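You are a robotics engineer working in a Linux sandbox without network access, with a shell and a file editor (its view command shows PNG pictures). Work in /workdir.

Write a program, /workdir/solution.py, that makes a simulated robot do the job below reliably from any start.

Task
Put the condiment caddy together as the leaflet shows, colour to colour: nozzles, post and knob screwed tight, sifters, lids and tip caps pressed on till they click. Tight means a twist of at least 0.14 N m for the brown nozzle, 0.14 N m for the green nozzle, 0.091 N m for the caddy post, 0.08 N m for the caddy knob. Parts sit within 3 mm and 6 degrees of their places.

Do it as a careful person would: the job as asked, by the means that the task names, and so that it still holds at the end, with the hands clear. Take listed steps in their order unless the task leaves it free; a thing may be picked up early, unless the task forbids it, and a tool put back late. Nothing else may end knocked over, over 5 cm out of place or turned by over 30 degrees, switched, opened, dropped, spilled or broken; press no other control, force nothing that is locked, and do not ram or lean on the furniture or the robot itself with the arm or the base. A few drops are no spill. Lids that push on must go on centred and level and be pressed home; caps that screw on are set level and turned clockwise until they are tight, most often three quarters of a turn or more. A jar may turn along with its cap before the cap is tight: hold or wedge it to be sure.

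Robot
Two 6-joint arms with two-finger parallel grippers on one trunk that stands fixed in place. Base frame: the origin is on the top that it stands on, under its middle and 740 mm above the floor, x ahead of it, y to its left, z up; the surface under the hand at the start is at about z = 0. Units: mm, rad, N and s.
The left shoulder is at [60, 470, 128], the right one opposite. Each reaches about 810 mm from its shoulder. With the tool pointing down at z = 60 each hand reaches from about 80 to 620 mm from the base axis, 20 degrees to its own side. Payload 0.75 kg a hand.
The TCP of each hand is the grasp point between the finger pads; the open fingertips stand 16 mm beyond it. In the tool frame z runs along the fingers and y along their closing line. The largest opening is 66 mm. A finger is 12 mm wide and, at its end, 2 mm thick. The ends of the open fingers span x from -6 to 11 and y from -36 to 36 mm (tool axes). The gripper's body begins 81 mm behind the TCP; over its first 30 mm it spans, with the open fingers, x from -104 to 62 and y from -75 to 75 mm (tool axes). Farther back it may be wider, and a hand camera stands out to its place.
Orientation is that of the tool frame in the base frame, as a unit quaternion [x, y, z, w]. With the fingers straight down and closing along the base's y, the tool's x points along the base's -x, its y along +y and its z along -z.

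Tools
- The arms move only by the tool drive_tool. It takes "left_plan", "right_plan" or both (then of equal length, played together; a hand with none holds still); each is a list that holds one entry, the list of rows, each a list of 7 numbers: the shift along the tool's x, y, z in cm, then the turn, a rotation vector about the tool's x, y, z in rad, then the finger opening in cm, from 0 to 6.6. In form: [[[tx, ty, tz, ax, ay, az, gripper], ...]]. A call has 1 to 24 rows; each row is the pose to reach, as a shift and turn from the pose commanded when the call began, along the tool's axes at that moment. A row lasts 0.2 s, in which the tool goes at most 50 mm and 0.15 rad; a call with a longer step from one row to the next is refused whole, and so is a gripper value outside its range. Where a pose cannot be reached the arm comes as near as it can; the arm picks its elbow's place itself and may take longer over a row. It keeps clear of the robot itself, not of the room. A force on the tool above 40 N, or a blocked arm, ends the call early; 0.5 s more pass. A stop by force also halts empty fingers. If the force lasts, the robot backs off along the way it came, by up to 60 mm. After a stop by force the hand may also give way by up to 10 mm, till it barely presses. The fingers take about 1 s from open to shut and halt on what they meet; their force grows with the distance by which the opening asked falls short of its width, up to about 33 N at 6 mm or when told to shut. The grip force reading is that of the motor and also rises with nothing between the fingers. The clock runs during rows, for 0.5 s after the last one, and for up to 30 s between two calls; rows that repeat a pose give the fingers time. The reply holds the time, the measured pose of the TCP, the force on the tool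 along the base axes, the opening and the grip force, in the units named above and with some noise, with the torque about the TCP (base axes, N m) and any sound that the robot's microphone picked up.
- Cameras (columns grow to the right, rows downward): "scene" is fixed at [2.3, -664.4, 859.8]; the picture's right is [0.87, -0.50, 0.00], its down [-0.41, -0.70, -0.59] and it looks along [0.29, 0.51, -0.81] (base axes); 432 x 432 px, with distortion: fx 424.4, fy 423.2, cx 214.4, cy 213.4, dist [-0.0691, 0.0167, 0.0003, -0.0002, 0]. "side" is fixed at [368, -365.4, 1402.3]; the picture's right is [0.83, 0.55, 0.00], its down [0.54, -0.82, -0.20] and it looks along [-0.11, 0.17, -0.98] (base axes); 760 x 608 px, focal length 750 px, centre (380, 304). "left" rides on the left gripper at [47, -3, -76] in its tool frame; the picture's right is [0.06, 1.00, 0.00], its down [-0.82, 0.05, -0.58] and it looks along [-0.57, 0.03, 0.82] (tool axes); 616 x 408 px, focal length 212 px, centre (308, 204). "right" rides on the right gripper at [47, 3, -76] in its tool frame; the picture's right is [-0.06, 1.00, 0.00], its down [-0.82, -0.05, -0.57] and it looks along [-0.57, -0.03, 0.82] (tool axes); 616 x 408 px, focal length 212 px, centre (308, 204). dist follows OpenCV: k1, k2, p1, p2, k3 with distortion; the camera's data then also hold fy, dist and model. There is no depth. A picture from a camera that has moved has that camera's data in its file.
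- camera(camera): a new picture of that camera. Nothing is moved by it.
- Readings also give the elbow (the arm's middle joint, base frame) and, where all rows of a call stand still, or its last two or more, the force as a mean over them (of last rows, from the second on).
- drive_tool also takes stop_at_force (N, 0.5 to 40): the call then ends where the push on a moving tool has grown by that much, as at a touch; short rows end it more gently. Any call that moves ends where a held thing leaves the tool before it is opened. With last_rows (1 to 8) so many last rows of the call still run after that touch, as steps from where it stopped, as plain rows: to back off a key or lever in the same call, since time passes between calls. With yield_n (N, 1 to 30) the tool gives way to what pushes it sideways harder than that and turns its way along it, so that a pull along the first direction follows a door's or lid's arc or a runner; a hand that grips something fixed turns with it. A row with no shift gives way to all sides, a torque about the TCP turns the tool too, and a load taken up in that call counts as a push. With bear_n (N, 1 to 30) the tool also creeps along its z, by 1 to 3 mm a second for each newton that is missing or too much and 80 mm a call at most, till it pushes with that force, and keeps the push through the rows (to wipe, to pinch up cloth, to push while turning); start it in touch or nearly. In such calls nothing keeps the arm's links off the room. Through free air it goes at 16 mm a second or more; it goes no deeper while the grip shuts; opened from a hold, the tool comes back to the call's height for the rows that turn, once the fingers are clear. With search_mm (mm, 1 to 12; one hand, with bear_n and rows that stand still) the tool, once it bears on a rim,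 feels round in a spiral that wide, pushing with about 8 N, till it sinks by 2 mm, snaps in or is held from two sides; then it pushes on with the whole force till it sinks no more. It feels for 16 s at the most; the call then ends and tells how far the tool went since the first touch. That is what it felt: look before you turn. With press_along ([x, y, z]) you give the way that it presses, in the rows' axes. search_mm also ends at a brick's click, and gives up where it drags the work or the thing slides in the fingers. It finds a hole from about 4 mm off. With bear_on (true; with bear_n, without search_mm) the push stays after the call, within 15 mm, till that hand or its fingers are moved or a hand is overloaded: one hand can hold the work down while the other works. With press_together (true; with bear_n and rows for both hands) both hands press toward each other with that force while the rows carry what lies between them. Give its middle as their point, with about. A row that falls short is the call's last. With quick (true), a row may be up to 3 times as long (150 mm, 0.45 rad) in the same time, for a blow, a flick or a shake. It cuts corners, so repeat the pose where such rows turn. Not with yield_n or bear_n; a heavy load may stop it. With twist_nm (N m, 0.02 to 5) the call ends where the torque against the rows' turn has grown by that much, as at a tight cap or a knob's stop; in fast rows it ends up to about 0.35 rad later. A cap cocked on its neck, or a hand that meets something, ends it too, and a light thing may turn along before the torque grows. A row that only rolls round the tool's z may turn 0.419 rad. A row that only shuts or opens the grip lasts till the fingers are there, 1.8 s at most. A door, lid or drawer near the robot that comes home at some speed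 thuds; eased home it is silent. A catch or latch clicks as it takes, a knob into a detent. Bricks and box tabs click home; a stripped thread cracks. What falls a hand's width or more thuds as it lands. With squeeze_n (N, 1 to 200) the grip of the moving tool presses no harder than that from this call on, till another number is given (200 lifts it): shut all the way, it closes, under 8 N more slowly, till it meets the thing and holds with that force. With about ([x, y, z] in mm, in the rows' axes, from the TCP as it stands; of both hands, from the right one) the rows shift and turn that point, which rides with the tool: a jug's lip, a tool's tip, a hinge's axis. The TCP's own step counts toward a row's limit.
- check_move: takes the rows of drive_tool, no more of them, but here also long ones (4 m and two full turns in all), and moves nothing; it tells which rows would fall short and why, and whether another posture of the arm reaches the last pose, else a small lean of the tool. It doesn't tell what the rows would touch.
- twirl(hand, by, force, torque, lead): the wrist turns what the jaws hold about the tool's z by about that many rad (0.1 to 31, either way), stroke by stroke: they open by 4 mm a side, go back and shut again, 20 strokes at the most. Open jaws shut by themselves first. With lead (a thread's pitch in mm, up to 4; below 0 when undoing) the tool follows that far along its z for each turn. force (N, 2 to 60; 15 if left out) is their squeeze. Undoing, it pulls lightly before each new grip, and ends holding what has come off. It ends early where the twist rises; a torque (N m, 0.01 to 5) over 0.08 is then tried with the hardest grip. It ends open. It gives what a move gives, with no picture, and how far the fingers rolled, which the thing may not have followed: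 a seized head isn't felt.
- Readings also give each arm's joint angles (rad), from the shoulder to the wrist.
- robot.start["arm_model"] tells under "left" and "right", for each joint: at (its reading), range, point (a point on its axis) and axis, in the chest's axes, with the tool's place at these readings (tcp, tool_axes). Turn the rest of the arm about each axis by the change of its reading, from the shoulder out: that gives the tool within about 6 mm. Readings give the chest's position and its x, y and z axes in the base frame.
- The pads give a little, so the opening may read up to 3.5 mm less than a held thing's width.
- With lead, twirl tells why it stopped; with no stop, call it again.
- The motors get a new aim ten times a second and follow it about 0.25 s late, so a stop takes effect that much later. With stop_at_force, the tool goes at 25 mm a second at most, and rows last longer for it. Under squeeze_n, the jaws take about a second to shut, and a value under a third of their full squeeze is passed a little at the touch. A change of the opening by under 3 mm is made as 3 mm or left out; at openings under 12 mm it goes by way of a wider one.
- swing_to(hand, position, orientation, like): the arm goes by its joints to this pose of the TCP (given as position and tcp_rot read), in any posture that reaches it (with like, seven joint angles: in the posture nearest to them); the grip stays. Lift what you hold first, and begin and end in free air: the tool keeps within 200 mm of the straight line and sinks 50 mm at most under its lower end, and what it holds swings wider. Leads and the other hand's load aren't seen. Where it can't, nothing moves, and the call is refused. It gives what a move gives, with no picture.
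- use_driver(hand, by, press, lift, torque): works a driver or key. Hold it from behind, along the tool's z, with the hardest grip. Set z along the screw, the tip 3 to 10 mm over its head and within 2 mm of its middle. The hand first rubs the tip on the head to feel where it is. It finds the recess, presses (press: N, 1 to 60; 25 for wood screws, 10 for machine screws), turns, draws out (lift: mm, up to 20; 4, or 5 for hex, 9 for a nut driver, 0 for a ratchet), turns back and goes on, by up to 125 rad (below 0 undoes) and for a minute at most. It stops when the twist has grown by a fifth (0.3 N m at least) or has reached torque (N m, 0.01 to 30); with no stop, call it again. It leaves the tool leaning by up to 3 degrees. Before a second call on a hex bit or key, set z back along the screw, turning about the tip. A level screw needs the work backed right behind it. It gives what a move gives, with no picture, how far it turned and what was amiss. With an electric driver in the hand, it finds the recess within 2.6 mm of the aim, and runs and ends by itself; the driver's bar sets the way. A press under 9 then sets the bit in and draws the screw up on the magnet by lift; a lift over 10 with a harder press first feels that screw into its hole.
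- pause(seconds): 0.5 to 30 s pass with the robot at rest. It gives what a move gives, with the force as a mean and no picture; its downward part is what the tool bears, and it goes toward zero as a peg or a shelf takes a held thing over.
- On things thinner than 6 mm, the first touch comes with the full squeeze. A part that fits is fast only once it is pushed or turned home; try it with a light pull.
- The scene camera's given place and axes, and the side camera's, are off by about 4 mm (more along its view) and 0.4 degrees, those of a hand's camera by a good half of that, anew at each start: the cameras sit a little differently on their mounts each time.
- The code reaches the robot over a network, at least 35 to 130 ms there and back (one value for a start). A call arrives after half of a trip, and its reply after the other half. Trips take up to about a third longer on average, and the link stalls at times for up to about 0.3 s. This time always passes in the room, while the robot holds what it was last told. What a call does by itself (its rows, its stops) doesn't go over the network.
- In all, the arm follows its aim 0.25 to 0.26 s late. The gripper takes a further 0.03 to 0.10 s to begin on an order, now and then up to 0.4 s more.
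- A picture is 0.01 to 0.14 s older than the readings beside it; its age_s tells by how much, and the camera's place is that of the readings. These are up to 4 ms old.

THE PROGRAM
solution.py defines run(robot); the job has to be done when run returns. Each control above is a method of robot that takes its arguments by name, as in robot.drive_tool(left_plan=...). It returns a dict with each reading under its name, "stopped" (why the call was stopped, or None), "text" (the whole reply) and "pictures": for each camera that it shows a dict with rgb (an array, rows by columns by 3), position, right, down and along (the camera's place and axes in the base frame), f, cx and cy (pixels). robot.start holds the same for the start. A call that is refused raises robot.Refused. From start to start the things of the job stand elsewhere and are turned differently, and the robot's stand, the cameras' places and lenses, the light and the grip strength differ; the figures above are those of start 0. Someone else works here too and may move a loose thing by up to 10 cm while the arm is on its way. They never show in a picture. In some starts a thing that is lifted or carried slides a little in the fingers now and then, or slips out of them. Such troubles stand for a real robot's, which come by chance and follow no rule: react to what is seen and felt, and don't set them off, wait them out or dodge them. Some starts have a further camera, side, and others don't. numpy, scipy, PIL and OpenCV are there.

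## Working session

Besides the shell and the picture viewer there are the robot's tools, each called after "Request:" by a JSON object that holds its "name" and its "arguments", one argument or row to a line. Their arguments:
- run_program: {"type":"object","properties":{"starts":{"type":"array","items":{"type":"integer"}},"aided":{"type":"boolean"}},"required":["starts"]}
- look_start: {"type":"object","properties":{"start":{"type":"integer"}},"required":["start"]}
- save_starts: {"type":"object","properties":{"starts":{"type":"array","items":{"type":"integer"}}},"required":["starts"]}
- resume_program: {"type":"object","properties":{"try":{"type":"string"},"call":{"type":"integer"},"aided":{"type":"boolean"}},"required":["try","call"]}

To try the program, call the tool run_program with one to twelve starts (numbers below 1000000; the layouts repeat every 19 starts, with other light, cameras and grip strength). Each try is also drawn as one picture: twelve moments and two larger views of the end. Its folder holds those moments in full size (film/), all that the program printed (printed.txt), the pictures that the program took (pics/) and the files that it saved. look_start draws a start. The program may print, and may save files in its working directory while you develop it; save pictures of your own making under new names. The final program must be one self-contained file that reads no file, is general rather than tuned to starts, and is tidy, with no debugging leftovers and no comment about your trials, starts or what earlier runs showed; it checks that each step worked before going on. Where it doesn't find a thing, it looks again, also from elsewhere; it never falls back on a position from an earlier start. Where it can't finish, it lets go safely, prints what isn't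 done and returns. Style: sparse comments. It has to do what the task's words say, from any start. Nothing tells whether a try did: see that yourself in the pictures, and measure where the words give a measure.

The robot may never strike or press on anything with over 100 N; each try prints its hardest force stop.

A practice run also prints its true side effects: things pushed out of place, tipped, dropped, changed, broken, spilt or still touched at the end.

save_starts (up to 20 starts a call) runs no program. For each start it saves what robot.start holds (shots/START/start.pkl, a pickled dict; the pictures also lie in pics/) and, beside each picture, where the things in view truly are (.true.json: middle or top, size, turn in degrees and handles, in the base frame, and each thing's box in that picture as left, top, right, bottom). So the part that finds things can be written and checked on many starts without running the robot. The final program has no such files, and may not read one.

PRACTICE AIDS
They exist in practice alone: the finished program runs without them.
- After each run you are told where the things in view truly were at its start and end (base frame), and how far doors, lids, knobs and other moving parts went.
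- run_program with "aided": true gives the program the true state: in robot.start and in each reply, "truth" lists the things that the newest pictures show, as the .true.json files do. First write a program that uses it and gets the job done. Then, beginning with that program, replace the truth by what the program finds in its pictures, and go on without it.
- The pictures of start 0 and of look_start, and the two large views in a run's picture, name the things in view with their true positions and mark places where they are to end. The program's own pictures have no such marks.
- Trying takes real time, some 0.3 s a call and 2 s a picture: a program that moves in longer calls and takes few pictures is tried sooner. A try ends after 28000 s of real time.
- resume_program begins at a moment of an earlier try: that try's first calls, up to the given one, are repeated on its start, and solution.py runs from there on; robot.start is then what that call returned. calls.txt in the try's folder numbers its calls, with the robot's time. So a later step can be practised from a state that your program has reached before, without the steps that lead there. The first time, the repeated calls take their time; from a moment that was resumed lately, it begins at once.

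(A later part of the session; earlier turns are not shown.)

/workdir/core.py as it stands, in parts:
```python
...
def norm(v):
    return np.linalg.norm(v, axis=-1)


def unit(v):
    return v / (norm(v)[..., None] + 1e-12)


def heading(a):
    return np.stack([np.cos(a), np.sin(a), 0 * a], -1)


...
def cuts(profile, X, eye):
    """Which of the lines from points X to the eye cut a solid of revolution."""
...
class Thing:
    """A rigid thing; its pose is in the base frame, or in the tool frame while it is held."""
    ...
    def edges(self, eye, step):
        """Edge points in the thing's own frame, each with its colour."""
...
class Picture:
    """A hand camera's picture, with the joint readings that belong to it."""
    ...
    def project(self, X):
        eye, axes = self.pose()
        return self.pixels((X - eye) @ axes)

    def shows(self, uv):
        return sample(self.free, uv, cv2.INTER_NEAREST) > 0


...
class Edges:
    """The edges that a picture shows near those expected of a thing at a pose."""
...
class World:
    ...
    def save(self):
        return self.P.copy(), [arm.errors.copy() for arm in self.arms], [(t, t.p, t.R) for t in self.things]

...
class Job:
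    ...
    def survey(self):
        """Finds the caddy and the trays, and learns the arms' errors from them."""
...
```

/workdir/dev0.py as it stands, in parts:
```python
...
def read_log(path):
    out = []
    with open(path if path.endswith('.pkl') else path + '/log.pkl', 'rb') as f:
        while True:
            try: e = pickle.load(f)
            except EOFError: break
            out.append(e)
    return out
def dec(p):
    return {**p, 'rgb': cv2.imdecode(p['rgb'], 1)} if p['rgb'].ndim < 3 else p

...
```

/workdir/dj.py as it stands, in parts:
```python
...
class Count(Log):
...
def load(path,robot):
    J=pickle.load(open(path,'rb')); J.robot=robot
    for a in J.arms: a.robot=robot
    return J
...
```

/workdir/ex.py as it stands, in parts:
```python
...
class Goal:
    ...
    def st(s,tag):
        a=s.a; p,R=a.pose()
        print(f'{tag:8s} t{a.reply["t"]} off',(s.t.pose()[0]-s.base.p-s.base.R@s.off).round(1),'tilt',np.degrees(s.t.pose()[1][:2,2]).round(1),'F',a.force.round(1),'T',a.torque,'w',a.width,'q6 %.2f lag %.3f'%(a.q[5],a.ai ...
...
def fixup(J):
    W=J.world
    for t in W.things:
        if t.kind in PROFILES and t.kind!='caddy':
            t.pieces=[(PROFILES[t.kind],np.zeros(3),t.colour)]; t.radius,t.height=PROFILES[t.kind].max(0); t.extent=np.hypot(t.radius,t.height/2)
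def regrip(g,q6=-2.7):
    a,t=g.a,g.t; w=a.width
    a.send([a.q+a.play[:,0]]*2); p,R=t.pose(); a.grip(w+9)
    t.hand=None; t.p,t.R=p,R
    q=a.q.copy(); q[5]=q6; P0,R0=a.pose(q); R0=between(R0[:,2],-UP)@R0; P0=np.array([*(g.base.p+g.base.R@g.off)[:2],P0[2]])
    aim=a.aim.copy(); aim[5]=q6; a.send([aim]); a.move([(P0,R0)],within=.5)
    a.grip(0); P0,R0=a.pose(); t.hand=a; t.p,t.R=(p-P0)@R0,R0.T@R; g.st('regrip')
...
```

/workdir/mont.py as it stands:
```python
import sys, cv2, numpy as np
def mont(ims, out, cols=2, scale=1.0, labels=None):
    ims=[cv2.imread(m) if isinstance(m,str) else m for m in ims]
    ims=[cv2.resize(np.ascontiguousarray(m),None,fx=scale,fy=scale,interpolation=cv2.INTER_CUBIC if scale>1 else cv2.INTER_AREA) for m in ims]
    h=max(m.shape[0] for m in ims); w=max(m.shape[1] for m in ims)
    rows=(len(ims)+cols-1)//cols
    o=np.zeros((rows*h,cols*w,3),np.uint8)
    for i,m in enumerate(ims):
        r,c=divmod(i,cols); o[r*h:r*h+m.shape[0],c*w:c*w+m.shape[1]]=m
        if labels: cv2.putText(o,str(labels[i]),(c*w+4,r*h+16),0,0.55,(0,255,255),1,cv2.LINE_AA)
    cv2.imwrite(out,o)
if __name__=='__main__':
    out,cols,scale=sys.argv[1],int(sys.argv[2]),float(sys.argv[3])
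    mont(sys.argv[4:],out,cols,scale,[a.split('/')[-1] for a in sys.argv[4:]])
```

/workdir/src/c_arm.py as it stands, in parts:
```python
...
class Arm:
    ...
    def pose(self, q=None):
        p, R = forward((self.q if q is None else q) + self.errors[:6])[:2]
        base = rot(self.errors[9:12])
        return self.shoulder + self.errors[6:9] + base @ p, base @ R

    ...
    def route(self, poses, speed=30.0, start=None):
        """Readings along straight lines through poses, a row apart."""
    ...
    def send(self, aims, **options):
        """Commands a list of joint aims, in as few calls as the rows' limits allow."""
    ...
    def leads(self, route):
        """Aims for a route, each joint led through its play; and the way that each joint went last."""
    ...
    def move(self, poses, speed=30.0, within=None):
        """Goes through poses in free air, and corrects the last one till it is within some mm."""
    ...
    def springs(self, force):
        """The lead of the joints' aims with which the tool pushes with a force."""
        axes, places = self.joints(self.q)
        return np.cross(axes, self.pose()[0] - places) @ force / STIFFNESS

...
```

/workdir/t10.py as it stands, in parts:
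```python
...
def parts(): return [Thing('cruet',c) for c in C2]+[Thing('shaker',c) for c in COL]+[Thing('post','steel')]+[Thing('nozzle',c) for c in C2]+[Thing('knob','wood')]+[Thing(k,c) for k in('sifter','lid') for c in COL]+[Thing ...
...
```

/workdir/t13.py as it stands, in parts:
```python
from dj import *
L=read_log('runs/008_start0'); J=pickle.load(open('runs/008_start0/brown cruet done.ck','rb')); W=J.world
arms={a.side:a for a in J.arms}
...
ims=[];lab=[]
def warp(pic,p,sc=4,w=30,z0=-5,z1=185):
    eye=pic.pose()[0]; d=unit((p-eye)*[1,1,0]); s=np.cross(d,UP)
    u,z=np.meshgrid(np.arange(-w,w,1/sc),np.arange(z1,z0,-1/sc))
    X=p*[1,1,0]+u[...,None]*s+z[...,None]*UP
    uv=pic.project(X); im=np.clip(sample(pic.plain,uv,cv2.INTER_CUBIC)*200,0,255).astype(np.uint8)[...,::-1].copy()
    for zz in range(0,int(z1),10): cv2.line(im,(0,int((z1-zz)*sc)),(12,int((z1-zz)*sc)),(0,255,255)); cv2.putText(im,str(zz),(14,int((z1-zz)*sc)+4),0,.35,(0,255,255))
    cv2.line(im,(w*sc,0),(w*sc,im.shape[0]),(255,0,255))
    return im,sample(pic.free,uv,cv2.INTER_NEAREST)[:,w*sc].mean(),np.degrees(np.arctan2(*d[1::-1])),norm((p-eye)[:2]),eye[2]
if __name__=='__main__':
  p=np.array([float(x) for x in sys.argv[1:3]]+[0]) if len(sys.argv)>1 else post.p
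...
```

```bash
cd /workdir/runs/018_start0 && python3 ../../mont.py ../../v/a.png 2 0.75 "post pressed.png" "post left.png" "knob low.png" "knob near.png"; cd /workdir; python3 - <<'E'
from dev0 import *
L=read_log('runs/018_start0')
for n,k,r in L[1:12]: print(r['right_gripper_force'],r['right_gripper_width'],r['right_wrist_torque'],[l for l in r['text'].split('\n') if not l.startswith(('left','right','chest'))])
E
cat > solution.py <<'E'
import sys; sys.path.insert(0,'/workdir')
from ex import *
def run(robot):
    robot=Count(robot); robot.n=666; J=load('/workdir/runs/018_start0/grip1.ck',robot); W=J.world; L,R=J.arms; P=J.parts; fixup(J); a=R
    t=P['post','steel']; k=P['knob','wood']
    g=Goal(J,R,k,t,155*UP,-2.7)
    for n in range(1,10):
        if n>1: regrip(g)
        save(J,f'grip{n}'); aim=a.q+a.play[:,0]+a.springs(-7*UP); aim[5]=a.aim[5]; a.send([aim]*2)
        ok=a.send([aim+np.eye(6)[5]*.25*(j+1) for j in range(22)],twist_nm=.06); g.st(f'{n}')
        if not ok: save(J,'end'); break
    for j in range(8):
        a.send([a.aim+np.eye(6)[5]*.04]); g.st(f'more {j}')
        if a.torque[2]>.2: break
E
```

```text
33.2 13.6 [0.02, 0.08, 0.21] ['t: 646.7']
32.5 13.6 [0.05, -0.03, 0.24] ['t: 647.5']
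32.6 13.6 [0.0, 0.03, 0.2] ['t: 648.2']
32.8 13.6 [0.0, -0.04, 0.25] ['t: 649.0']
33.3 13.6 [0.0, 0.01, 0.29] ['t: 649.8']
33.8 13.8 [0.0, -0.02, 0.27] ['t: 650.7']
33.1 13.8 [0.02, -0.02, 0.19] ['t: 651.5']
33.4 13.8 [0.04, -0.08, 0.18] ['t: 652.2']
32.9 13.8 [0.02, -0.02, 0.12] ['t: 653.0']
33.0 13.6 [0.0, -0.04, 0.1] ['t: 653.8']Traceback (most recent call last):
  File "<stdin>", line 3, in <module>
KeyError: 'right_gripper_force'
```

View /workdir/v/a.png

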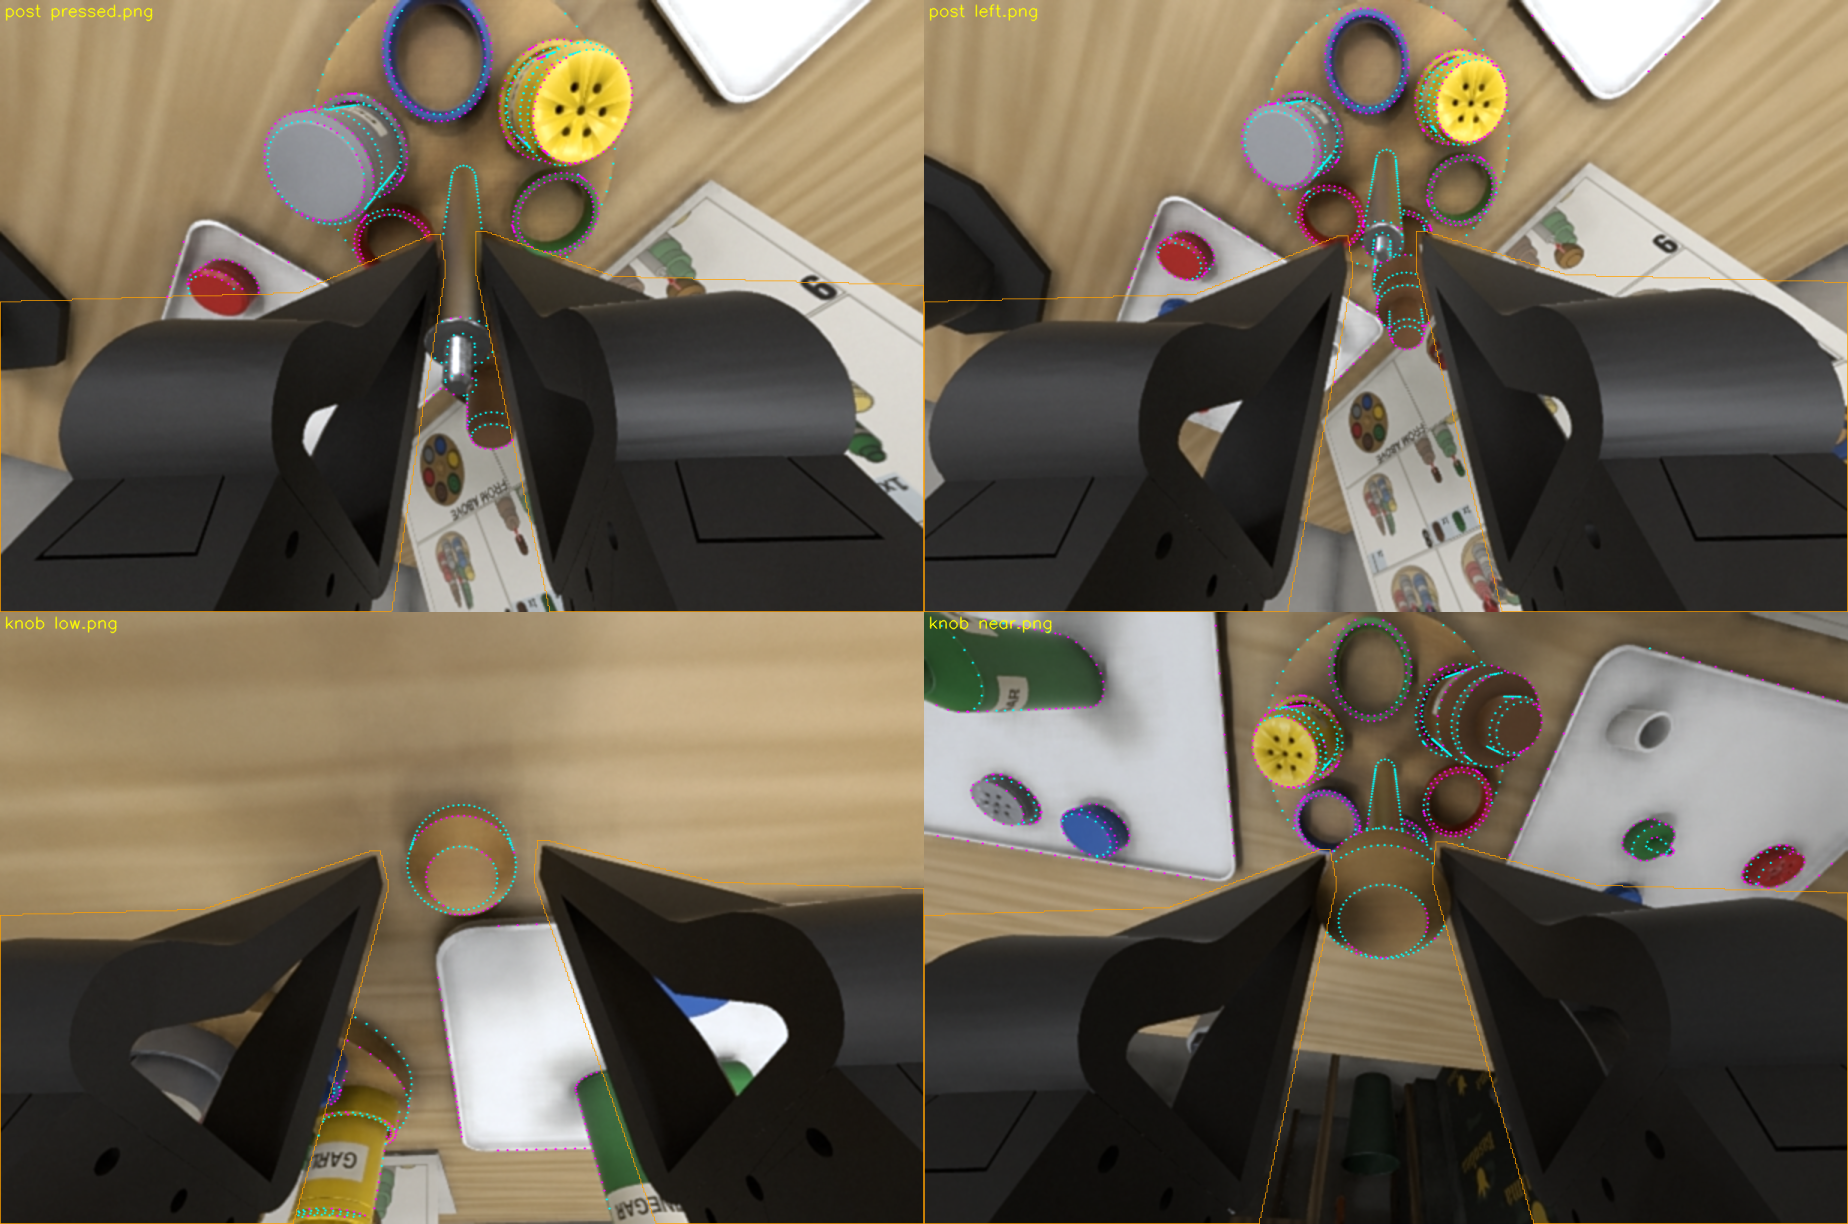

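Request:
{"name": "resume_program", "arguments": {
  "try": "018_start0",
  "call": 666
}}

```text
start 0: the program ran to its end; ended at 841 s after 58 calls; force stops 0; side effects: caddy knob is still touched; picture: runs/019_start0/film.png
truly, at the start (base frame, mm): condiment caddy middle [364.0, -138.0, 16.0], turned -100.0 degrees; blue salt shaker middle [424.0, 240.0, 38.0], turned -102.0 degrees; grey pepper shaker middle [424.0, -380.0, 38.0], turned -78.0 degrees; brown soy sauce cruet middle [424.0, -450.0, 59.0], turned -114.0 degrees; red chilli shaker middle [415.0, 171.0, 38.0], turned -122.0 degrees; yellow garlic shaker middle [350.0, -520.0, 38.0], turned -78.0 degrees; green vinegar cruet middle [380.0, 89.0, 59.0], turned 111.0 degrees; blue sifter middle [284.0, -396.0, 11.0], turned 34.0 degrees; blue shaker lid middle [265.0, 101.0, 14.0], turned -26.0 degrees; grey sifter middle [276.0, 170.0, 11.0], turned 90.0 degrees; grey shaker lid middle [346.0, -293.0, 14.0], turned 167.0 degrees; brown nozzle middle [276.0, 30.0, 22.0], turned 90.0 degrees; brown tip cap middle [276.0, -450.0, 17.0], turned 90.0 degrees; red sifter middle [350.0, -450.0, 11.0], turned 90.0 degrees; red shaker lid middle [267.0, -317.0, 14.0], turned 165.0 degrees; yellow sifter middle [360.0, 17.0, 11.0], turned 141.0 degrees
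truly, at the end (base frame, mm): condiment caddy middle [361.0, -139.0, 16.0], turned -102.0 degrees; blue salt shaker middle [424.0, 240.0, 38.0], turned -102.0 degrees; grey pepper shaker middle [305.0, -158.0, 50.0], turned -140.0 degrees; brown soy sauce cruet middle [406.0, -180.0, 71.0], turned 119.0 degrees; red chilli shaker middle [415.0, 171.0, 38.0], turned -122.0 degrees; yellow garlic shaker middle [373.0, -81.0, 50.0], turned -76.0 degrees; green vinegar cruet middle [380.0, 89.0, 59.0], turned 111.0 degrees; blue sifter middle [283.0, -396.0, 11.0], turned 34.0 degrees; blue shaker lid middle [265.0, 101.0, 14.0], turned -26.0 degrees; grey sifter middle [276.0, 170.0, 11.0], turned 90.0 degrees; grey shaker lid middle [305.0, -158.0, 84.0], turned 61.0 degrees; brown nozzle middle [406.0, -180.0, 132.0], turned 7.0 degrees; brown tip cap middle [406.0, -180.0, 142.0], turned 88.0 degrees; red sifter middle [347.0, -517.0, 11.0], turned 158.0 degrees; red shaker lid middle [266.0, -318.0, 14.0], turned 165.0 degrees; yellow sifter middle [373.0, -81.0, 81.0], turned 34.0 degrees
place 11.87763142598201 -2.8797932657906435
checkpoint grip1 call 666
1        t751.7 off [-0.4 -0.1  5.1] tilt [-0.2 -0.5] F [-0.1  1.   2.8] T [ 0.05 -0.07  0.06] w 34.7 q6 2.78 lag 0.020
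regrip   t760.7 off [-0.3 -0.   5.2] tilt [-0.2 -0.6] F [-2.7 -3.4 -0.4] T [0.03 0.08 0.02] w 34.3 q6 -2.70 lag 0.011
checkpoint grip2 call 675
2        t769.0 off [-0.5 -0.5  4. ] tilt [ 0.7 -0.3] F [1.5 2.6 5.7] T [0.03 0.13 0.07] w 34.3 q6 2.80 lag 0.020
regrip   t779.5 off [-1.  -0.7  4.2] tilt [ 0.8 -0.4] F [3.4 3.5 1.6] T [-0.05  0.13  0.02] w 34.7 q6 -2.70 lag 0.004
checkpoint grip3 call 686
3        t785.8 off [-0.2 -0.8  3.1] tilt [1.  0.3] F [0.5 1.9 4.5] T [-0.02  0.15  0.05] w 34.7 q6 2.78 lag 0.020
regrip   t796.4 off [-0.3 -0.9  3.2] tilt [1.  0.3] F [3.5 4.6 0.2] T [-0.06  0.   -0.01] w 34.3 q6 -2.70 lag 0.005
checkpoint grip4 call 697
4        t803.6 off [ 0.1 -0.5  2.1] tilt [0.4 0.8] F [1.7 2.1 7. ] T [-0.06 -0.01  0.04] w 34.3 q6 2.78 lag 0.018
regrip   t814.1 off [-0.  -0.8  2.2] tilt [0.5 1. ] F [3.1 2.7 0.3] T [ 0.18 -0.02  0.09] w 34.7 q6 -2.69 lag 0.008
checkpoint grip5 call 708
5        t821.0 off [0.3 0.  1.3] tilt [-0.5  1.1] F [ 0.6 -0.2  3.9] T [-0.04  0.12  0.09] w 34.7 q6 2.80 lag 0.017
regrip   t831.7 off [0.4 0.  1.3] tilt [-0.7  1.1] F [2.5 1.7 0.2] T [ 0.22  0.02 -0.03] w 34.3 q6 -2.70 lag 0.001
checkpoint grip6 call 719
6        t838.9 off [-1.1 -0.1  0.5] tilt [-1.8 -0.4] F [0.6 2.  4.7] T [-0.11  0.23 -0.19] w 34.3 q6 1.97 lag 0.006 stopped in row 21 (right hand): the torque grew by the amount asked; the commanded pose is now the measured one
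checkpoint end call 721
more 0   t839.6 off [-1.1 -0.   0.5] tilt [-1.8 -0.3] F [-0.7 -0.6  1.5] T [-0.13  0.04  0.18] w 34.3 q6 1.98 lag 0.032
more 1   t840.4 off [-1.2  0.1  0.5] tilt [-1.8 -0.4] F [-0.5 -0.8  1.1] T [-0.07  0.08  0.2 ] w 34.3 q6 2.01 lag 0.041
more 2   t841.2 off [-1.2  0.   0.5] tilt [-1.8 -0.2] F [-0.2  0.3 -0.1] T [-0.11  0.05  0.26] w 34.3 q6 2.06 lag 0.038
```

```bash
cd /workdir && cat >> ex.py <<'E'
def tol(g,gap,depth,offs,F=6):
    a=g.a; off0=g.off.copy(); q0=a.q[5]
    for k,o in enumerate(offs):
        g.off=off0+o*heading(np.array(2.1*k))
        a.move([g(gap+3)],8,within=.5)
        aims,ways=a.leads(a.route([g(depth-F/2.5)],1.5)); a.send(aims[:24]+aims[-1:]*2); o_=g.off; g.off=off0; g.st(f'o {o}'); print('    aimed',(g.base.R@(o_-off0)).round(1))
        p,R=a.pose(); a.move([(p+(gap+4-depth)*UP,R)],6)
E
cat > solution.py <<'E'
import sys; sys.path.insert(0,'/workdir')
from ex import *
def run(robot):
    robot=Count(robot); J=load('/workdir/runs/016_start0/post near.ck',robot); W=J.world; L,R=J.arms; P=J.parts; fixup(J); a=R
    t=P['post','steel']; g=Goal(J,R,t,J.caddy,DECK*UP,-2.7)
    tol(g,11,4,[0,1,1,1.5,1.5,2,2,2.5,3,3,4])
E
```

```text
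(no output)
```

Request:
{"name": "resume_program", "arguments": {
  "try": "016_start0",
  "call": 473
}}

```text
start 0: the program ran to its end; ended at 602 s after 66 calls; force stops 0; side effects: caddy post is still touched; picture: runs/020_start0/film.png
truly, at the start (base frame, mm): condiment caddy middle [364.0, -138.0, 16.0], turned -100.0 degrees; blue salt shaker middle [424.0, 240.0, 38.0], turned -102.0 degrees; grey pepper shaker middle [424.0, -380.0, 38.0], turned -78.0 degrees; brown soy sauce cruet middle [424.0, -450.0, 59.0], turned -114.0 degrees; red chilli shaker middle [415.0, 171.0, 38.0], turned -122.0 degrees; yellow garlic shaker middle [350.0, -520.0, 38.0], turned -78.0 degrees; green vinegar cruet middle [380.0, 89.0, 59.0], turned 111.0 degrees; blue sifter middle [284.0, -396.0, 11.0], turned 34.0 degrees; blue shaker lid middle [265.0, 101.0, 14.0], turned -26.0 degrees; grey sifter middle [276.0, 170.0, 11.0], turned 90.0 degrees; grey shaker lid middle [346.0, -293.0, 14.0], turned 167.0 degrees; brown nozzle middle [276.0, 30.0, 22.0], turned 90.0 degrees; brown tip cap middle [276.0, -450.0, 17.0], turned 90.0 degrees; red sifter middle [350.0, -450.0, 11.0], turned 90.0 degrees; red shaker lid middle [267.0, -317.0, 14.0], turned 165.0 degrees; yellow sifter middle [360.0, 17.0, 11.0], turned 141.0 degrees
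truly, at the end (base frame, mm): condiment caddy middle [360.0, -139.0, 16.0], turned -100.0 degrees; blue salt shaker middle [424.0, 240.0, 38.0], turned -102.0 degrees; brown soy sauce cruet middle [405.0, -179.0, 71.0], turned 120.0 degrees; red chilli shaker middle [415.0, 171.0, 38.0], turned -122.0 degrees; yellow garlic shaker middle [370.0, -81.0, 50.0], turned -75.0 degrees; green vinegar cruet middle [380.0, 89.0, 59.0], turned 111.0 degrees; blue sifter middle [283.0, -396.0, 11.0], turned 34.0 degrees; blue shaker lid middle [265.0, 101.0, 14.0], turned -26.0 degrees; grey sifter middle [276.0, 170.0, 11.0], turned 90.0 degrees; grey shaker lid middle [303.0, -159.0, 84.0], turned 62.0 degrees; brown nozzle middle [405.0, -179.0, 132.0], turned 9.0 degrees; brown tip cap middle [405.0, -179.0, 142.0], turned 90.0 degrees; red sifter middle [347.0, -517.0, 11.0], turned 158.0 degrees; red shaker lid middle [266.0, -318.0, 14.0], turned 165.0 degrees; yellow sifter middle [370.0, -81.0, 81.0], turned 35.0 degrees; yellow shaker lid middle [350.0, 240.0, 14.0], turned 90.0 degrees
place 11.874770969366145 -2.8797932657906435
o 0      t532.6 off [ 0.  -0.6  4.2] tilt [-0.1  0.2] F [0.8 0.9 7.7] T [-0.07  0.14  0.01] w 13.8 q6 -2.58 lag -0.001
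    aimed [0. 0. 0.]
o 1      t540.2 off [ 6.7  5.6 13.4] tilt [-1.3 -1.3] F [ 2.5  1.4 14.6] T [-0.14  0.07  0.01] w 13.8 q6 -2.58 lag 0.009
    aimed [0.9 0.3 0. ]
o 1      t548.1 off [ 6.9  4.4 12.9] tilt [-1.4 -1.2] F [ 2.   1.4 14.4] T [-0.15  0.08 -0.01] w 13.8 q6 -2.57 lag 0.007
    aimed [-0.8  0.6 -0. ]
o 1.5    t554.1 off [ 5.8  1.7 13. ] tilt [-1.4 -0.9] F [ 2.5  1.  14.8] T [-0.22  0.06 -0.03] w 13.8 q6 -2.58 lag 0.002
    aimed [-0.2 -1.5  0. ]
o 1.5    t561.1 off [ 1.7 -1.   0.2] tilt [0.  0.3] F [0.8 0.5 0.6] T [-0.02  0.04  0.07] w 13.8 q6 -2.58 lag 0.009
    aimed [1.4 0.5 0. ]
o 2      t568.7 off [-1.4  1.4  2. ] tilt [0.1 0. ] F [0.4 0.6 0.7] T [-0.04  0.07  0.03] w 13.8 q6 -2.57 lag 0.008
    aimed [-1.6  1.2 -0. ]
o 2      t575.5 off [ 0.7 -2.2  2.1] tilt [-0.2  0.1] F [ 0.4 -0.1  0.7] T [-0.06  0.03  0.04] w 13.8 q6 -2.57 lag 0.007
    aimed [-0.3 -2.   0. ]
o 2.5    t583.0 off [ 2.1  0.6 -0. ] tilt [0.1 0.1] F [0.6 0.8 0.7] T [-0.09  0.01 -0.02] w 13.8 q6 -2.58 lag 0.004
    aimed [2.3 0.9 0. ]
o 3      t590.8 off [-1.8  2.2  1.6] tilt [-0.2 -0. ] F [0.6 0.4 0.7] T [-0.05  0.05  0.03] w 13.8 q6 -2.57 lag 0.008
    aimed [-2.4  1.8 -0. ]
o 3      t596.0 off [-0.5 -3.   2.1] tilt [-0.2  0.1] F [0.5 0.4 0.5] T [-0.01  0.05 -0.04] w 13.8 q6 -2.58 lag 0.002
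    aimed [-0.4 -3.   0. ]
o 4      t600.5 off [3.  1.  0.2] tilt [0.2 0.2] F [0.4 0.9 0.5] T [-0.04  0.    0.04] w 13.8 q6 -2.58 lag 0.007
    aimed [3.7 1.6 0. ]
```

```bash
cd /workdir && sed -i "s#016_start0/post near.ck#018_start0/knob near.ck#; s#t=P\['post','steel'\]; g=Goal(J,R,t,J.caddy,DECK\*UP,-2.7)#t=P['knob','wood']; g=Goal(J,R,t,P['post','steel'],155*UP,-2.7)#; s#tol(g,11,4,#tol(g,13,6.7,#" solution.py
```

```text
(no output)
```

Request:
{"name": "resume_program", "arguments": {
  "try": "018_start0",
  "call": 640
}}

```text
start 0: the program ran to its end; ended at 784 s after 61 calls; force stops 0; side effects: caddy knob is still touched; picture: runs/021_start0/film.png
truly, at the start (base frame, mm): condiment caddy middle [364.0, -138.0, 16.0], turned -100.0 degrees; blue salt shaker middle [424.0, 240.0, 38.0], turned -102.0 degrees; grey pepper shaker middle [424.0, -380.0, 38.0], turned -78.0 degrees; brown soy sauce cruet middle [424.0, -450.0, 59.0], turned -114.0 degrees; red chilli shaker middle [415.0, 171.0, 38.0], turned -122.0 degrees; yellow garlic shaker middle [350.0, -520.0, 38.0], turned -78.0 degrees; green vinegar cruet middle [380.0, 89.0, 59.0], turned 111.0 degrees; blue sifter middle [284.0, -396.0, 11.0], turned 34.0 degrees; blue shaker lid middle [265.0, 101.0, 14.0], turned -26.0 degrees; grey sifter middle [276.0, 170.0, 11.0], turned 90.0 degrees; grey shaker lid middle [346.0, -293.0, 14.0], turned 167.0 degrees; brown nozzle middle [276.0, 30.0, 22.0], turned 90.0 degrees; brown tip cap middle [276.0, -450.0, 17.0], turned 90.0 degrees; red sifter middle [350.0, -450.0, 11.0], turned 90.0 degrees; red shaker lid middle [267.0, -317.0, 14.0], turned 165.0 degrees; yellow sifter middle [360.0, 17.0, 11.0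], turned 141.0 degrees
truly, at the end (base frame, mm): condiment caddy middle [360.0, -142.0, 16.0], turned -100.0 degrees; blue salt shaker middle [424.0, 240.0, 38.0], turned -102.0 degrees; grey pepper shaker middle [304.0, -161.0, 50.0], turned -138.0 degrees; brown soy sauce cruet middle [405.0, -182.0, 71.0], turned 120.0 degrees; red chilli shaker middle [415.0, 171.0, 38.0], turned -122.0 degrees; yellow garlic shaker middle [370.0, -83.0, 50.0], turned -75.0 degrees; green vinegar cruet middle [380.0, 89.0, 59.0], turned 111.0 degrees; blue sifter middle [283.0, -396.0, 11.0], turned 34.0 degrees; blue shaker lid middle [265.0, 101.0, 14.0], turned -26.0 degrees; grey sifter middle [276.0, 170.0, 11.0], turned 90.0 degrees; grey shaker lid middle [304.0, -161.0, 84.0], turned 64.0 degrees; brown nozzle middle [405.0, -182.0, 132.0], turned 9.0 degrees; brown tip cap middle [405.0, -182.0, 142.0], turned 90.0 degrees; red sifter middle [347.0, -517.0, 11.0], turned 158.0 degrees; red shaker lid middle [266.0, -318.0, 14.0], turned 165.0 degrees; yellow sifter middle [370.0, -83.0, 81.0], turned 35.0 degrees
place 11.872578685601082 -2.8797932657906435
o 0      t719.2 off [ 0.4 -0.3  6.9] tilt [-0.  -0.1] F [2.7 4.4 3.2] T [-0.21  0.05 -0.01] w 34.3 q6 -2.57 lag 0.008
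    aimed [0. 0. 0.]
o 1      t724.2 off [ 1.   0.7 13. ] tilt [-0.7 -0.9] F [2.5 3.3 6.3] T [-0.07  0.06 -0.02] w 34.3 q6 -2.57 lag 0.007
    aimed [0.9 0.4 0. ]
o 1      t729.3 off [-0.7 -0.2 11.1] tilt [-0.6 -0.2] F [2.2 0.9 3.7] T [-0.08  0.04  0.04] w 34.3 q6 -2.57 lag 0.008
    aimed [-0.8  0.6 -0. ]
o 1.5    t734.4 off [-0.4 -1.4  7. ] tilt [-0.2 -0.3] F [2.7 3.6 2. ] T [-0.14  0.07  0.04] w 34.3 q6 -2.58 lag 0.018
    aimed [-0.2 -1.5  0. ]
o 1.5    t741.8 off [ 4.8  2.2 10.5] tilt [-0.8 -1.1] F [ 2.9  2.7 12.5] T [-0.07  0.07 -0.04] w 34.3 q6 -2.58 lag 0.004
    aimed [1.4 0.6 0. ]
o 2      t749.2 off [-0.2  2.3 11.9] tilt [-0.9 -0.8] F [ 1.8  1.7 11.8] T [-0.1   0.04 -0.06] w 34.3 q6 -2.56 lag -0.003
    aimed [-1.6  1.2 -0. ]
o 2      t755.3 off [ 1.3 -2.2  9.1] tilt [-0.4 -0.4] F [ 0.4  0.4 10.9] T [-0.13  0.   -0.02] w 34.3 q6 -2.57 lag 0.007
    aimed [-0.3 -2.   0. ]
o 2.5    t763.1 off [ 3.   0.6 11.5] tilt [-0.8 -0.7] F [2.7 3.  4.7] T [-0.07  0.04 -0.03] w 34.3 q6 -2.57 lag 0.007
    aimed [2.3 1.  0. ]
o 3      t768.1 off [-1.5  1.8 12.5] tilt [-0.7 -1.1] F [2.8 3.4 6.3] T [-0.08  0.02 -0.01] w 34.3 q6 -2.56 lag 0.012
    aimed [-2.4  1.8 -0. ]
o 3      t775.9 off [ 0.8 -2.7  9.2] tilt [-0.5 -0.7] F [3.6 4.  3.3] T [-0.03  0.03 -0.03] w 34.3 q6 -2.58 lag 0.001
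    aimed [-0.4 -3.   0. ]
o 4      t783.3 off [ 4.5  2.5 11.1] tilt [-0.5 -0.7] F [3.3 3.9 4.8] T [-0.04  0.05 -0.02] w 34.3 q6 -2.58 lag 0.001
    aimed [3.7 1.6 0. ]
```

```bash
cd /workdir && cat > t14.py <<'E'
from dj import *
from t13 import warp
import t13
J=t13.J; arms=t13.arms
J0=pickle.load(open('runs/008_start0/survey.ck','rb'))
allp=[]
for run in ('008_start0','009_start0','016_start0','018_start0'):
    L=read_log('runs/'+run)
    for i,(name,kw,rep) in enumerate(L):
        for a in J.arms:
            if a.side+'_gripper_width' in rep: a.width=rep[a.side+'_gripper_width']
        if name=='camera': p=Picture(arms[kw['camera']],dec(rep['pictures'][kw['camera']])); p.n=(int(run[:3]),i); allp.append(p)
def strips(key,ok,n=2,p=None,h=None,sc=7):
    t=J0.parts[key]; p=J.parts[key].p if p is None else p; h=h or t.height; out=[]
    for pic in allp:
        if not ok(pic.n): continue
        eye=pic.pose()[0]; d=norm((p-eye)[:2]); el=np.arctan2(eye[2]-p[2]-h*.7,d)
        X=p+np.array([[0,0,0],[0,0,h],[0,0,h/2]]); X=np.vstack([X+s*t.radius*np.cross(unit((p-eye)*[1,1,0]),UP) for s in(-1,0,1)])
        vis=pic.shows(pic.project(X)).mean()
        if vis>.65: out.append((np.hypot(d,eye[2]-p[2]-h/2)/np.cos(el)**2/vis**2,pic))
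    out.sort(key=lambda o:o[0]); ims=[]
    for _,pic in out[:n]:
        im=warp(pic,p,sc,25,p[2]-6,p[2]+h+10)[0]
        eye=pic.pose()[0]; dd=unit((p-eye)*[1,1,0]); s=np.cross(dd,UP)
        tt=Thing(*key,p=p); e=Edges(pic,tt,p,EYE,[],np.zeros((6,6)))
        X=tt.edges(eye-p,3)[0]+p; X=X[~cuts(tt.pieces[0][0],X-p+.3*unit(eye-X),eye-p)]
        k=((p-eye)@dd)/((X-eye)@dd); Y=eye+(X-eye)*k[:,None]
        for u,z in zip((Y-p)@s,Y[:,2]): cv2.circle(im,(int((u+25)*sc),int((p[2]+h+10-z)*sc)),1,(255,255,0),-1)
        ims.append(im); print(key,pic.n,norm((p-eye)[:2]).round(),eye[2].round())
    return ims
if __name__=='__main__':
    A=strips(('cruet','green'),lambda n:1,2)+strips(('cruet','brown'),lambda n:n<(8,183),1,J0.parts['cruet','brown'].p)+strips(('shaker','red'),lambda n:1,2)
    mont(A,'v/a.png',5)
    B=strips(('nozzle','green'),lambda n:1,2)+strips(('sifter','blue'),lambda n:1,2)+strips(('sifter','grey'),lambda n:1,1)+strips(('lid','red'),lambda n:1,2)+strips(('lid','blue'),lambda n:1,1)+strips(('knob','wood'),lambda n:n<(18,25),1)+strips(('tip cap','brown'),lambda n:n<(16,3),1)
    mont(B,'v/b.png',5)
    mont([np.vstack([cv2.imread('v/a.png'),cv2.imread('v/b.png')])],'v/a.png',1)
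E
OMP_NUM_THREADS=1 python3 t14.py
```

```text
[ 417.73 -311.88    3.96] [ 0. -0.  1.] [(array([344.43, 135.57,   0.02]), np.float64(0.2926500144344566)), (array([ 347.75, -414.75,   -0.01]), np.float64(0.3385797882122715))] [ 360.02 -136.87   -0.07]
('cruet', 'green') (9, 33) 117.0 148.0
('cruet', 'green') (8, 142) 171.0 237.0
('cruet', 'brown') (8, 108) 115.0 156.0
('shaker', 'red') (18, 21) 190.0 122.0
('shaker', 'red') (18, 18) 196.0 150.0
('nozzle', 'green') (8, 111) 58.0 97.0
('nozzle', 'green') (8, 80) 145.0 164.0
('sifter', 'blue') (8, 65) 242.0 211.0
('sifter', 'blue') (8, 156) 244.0 226.0
('sifter', 'grey') (9, 39) 216.0 116.0
('lid', 'red') (16, 14) 134.0 138.0
('lid', 'red') (16, 2) 135.0 146.0
('lid', 'blue') (18, 18) 139.0 150.0
('knob', 'wood') (9, 39) 281.0 116.0
('tip cap', 'brown') (9, 19) 105.0 104.0
```

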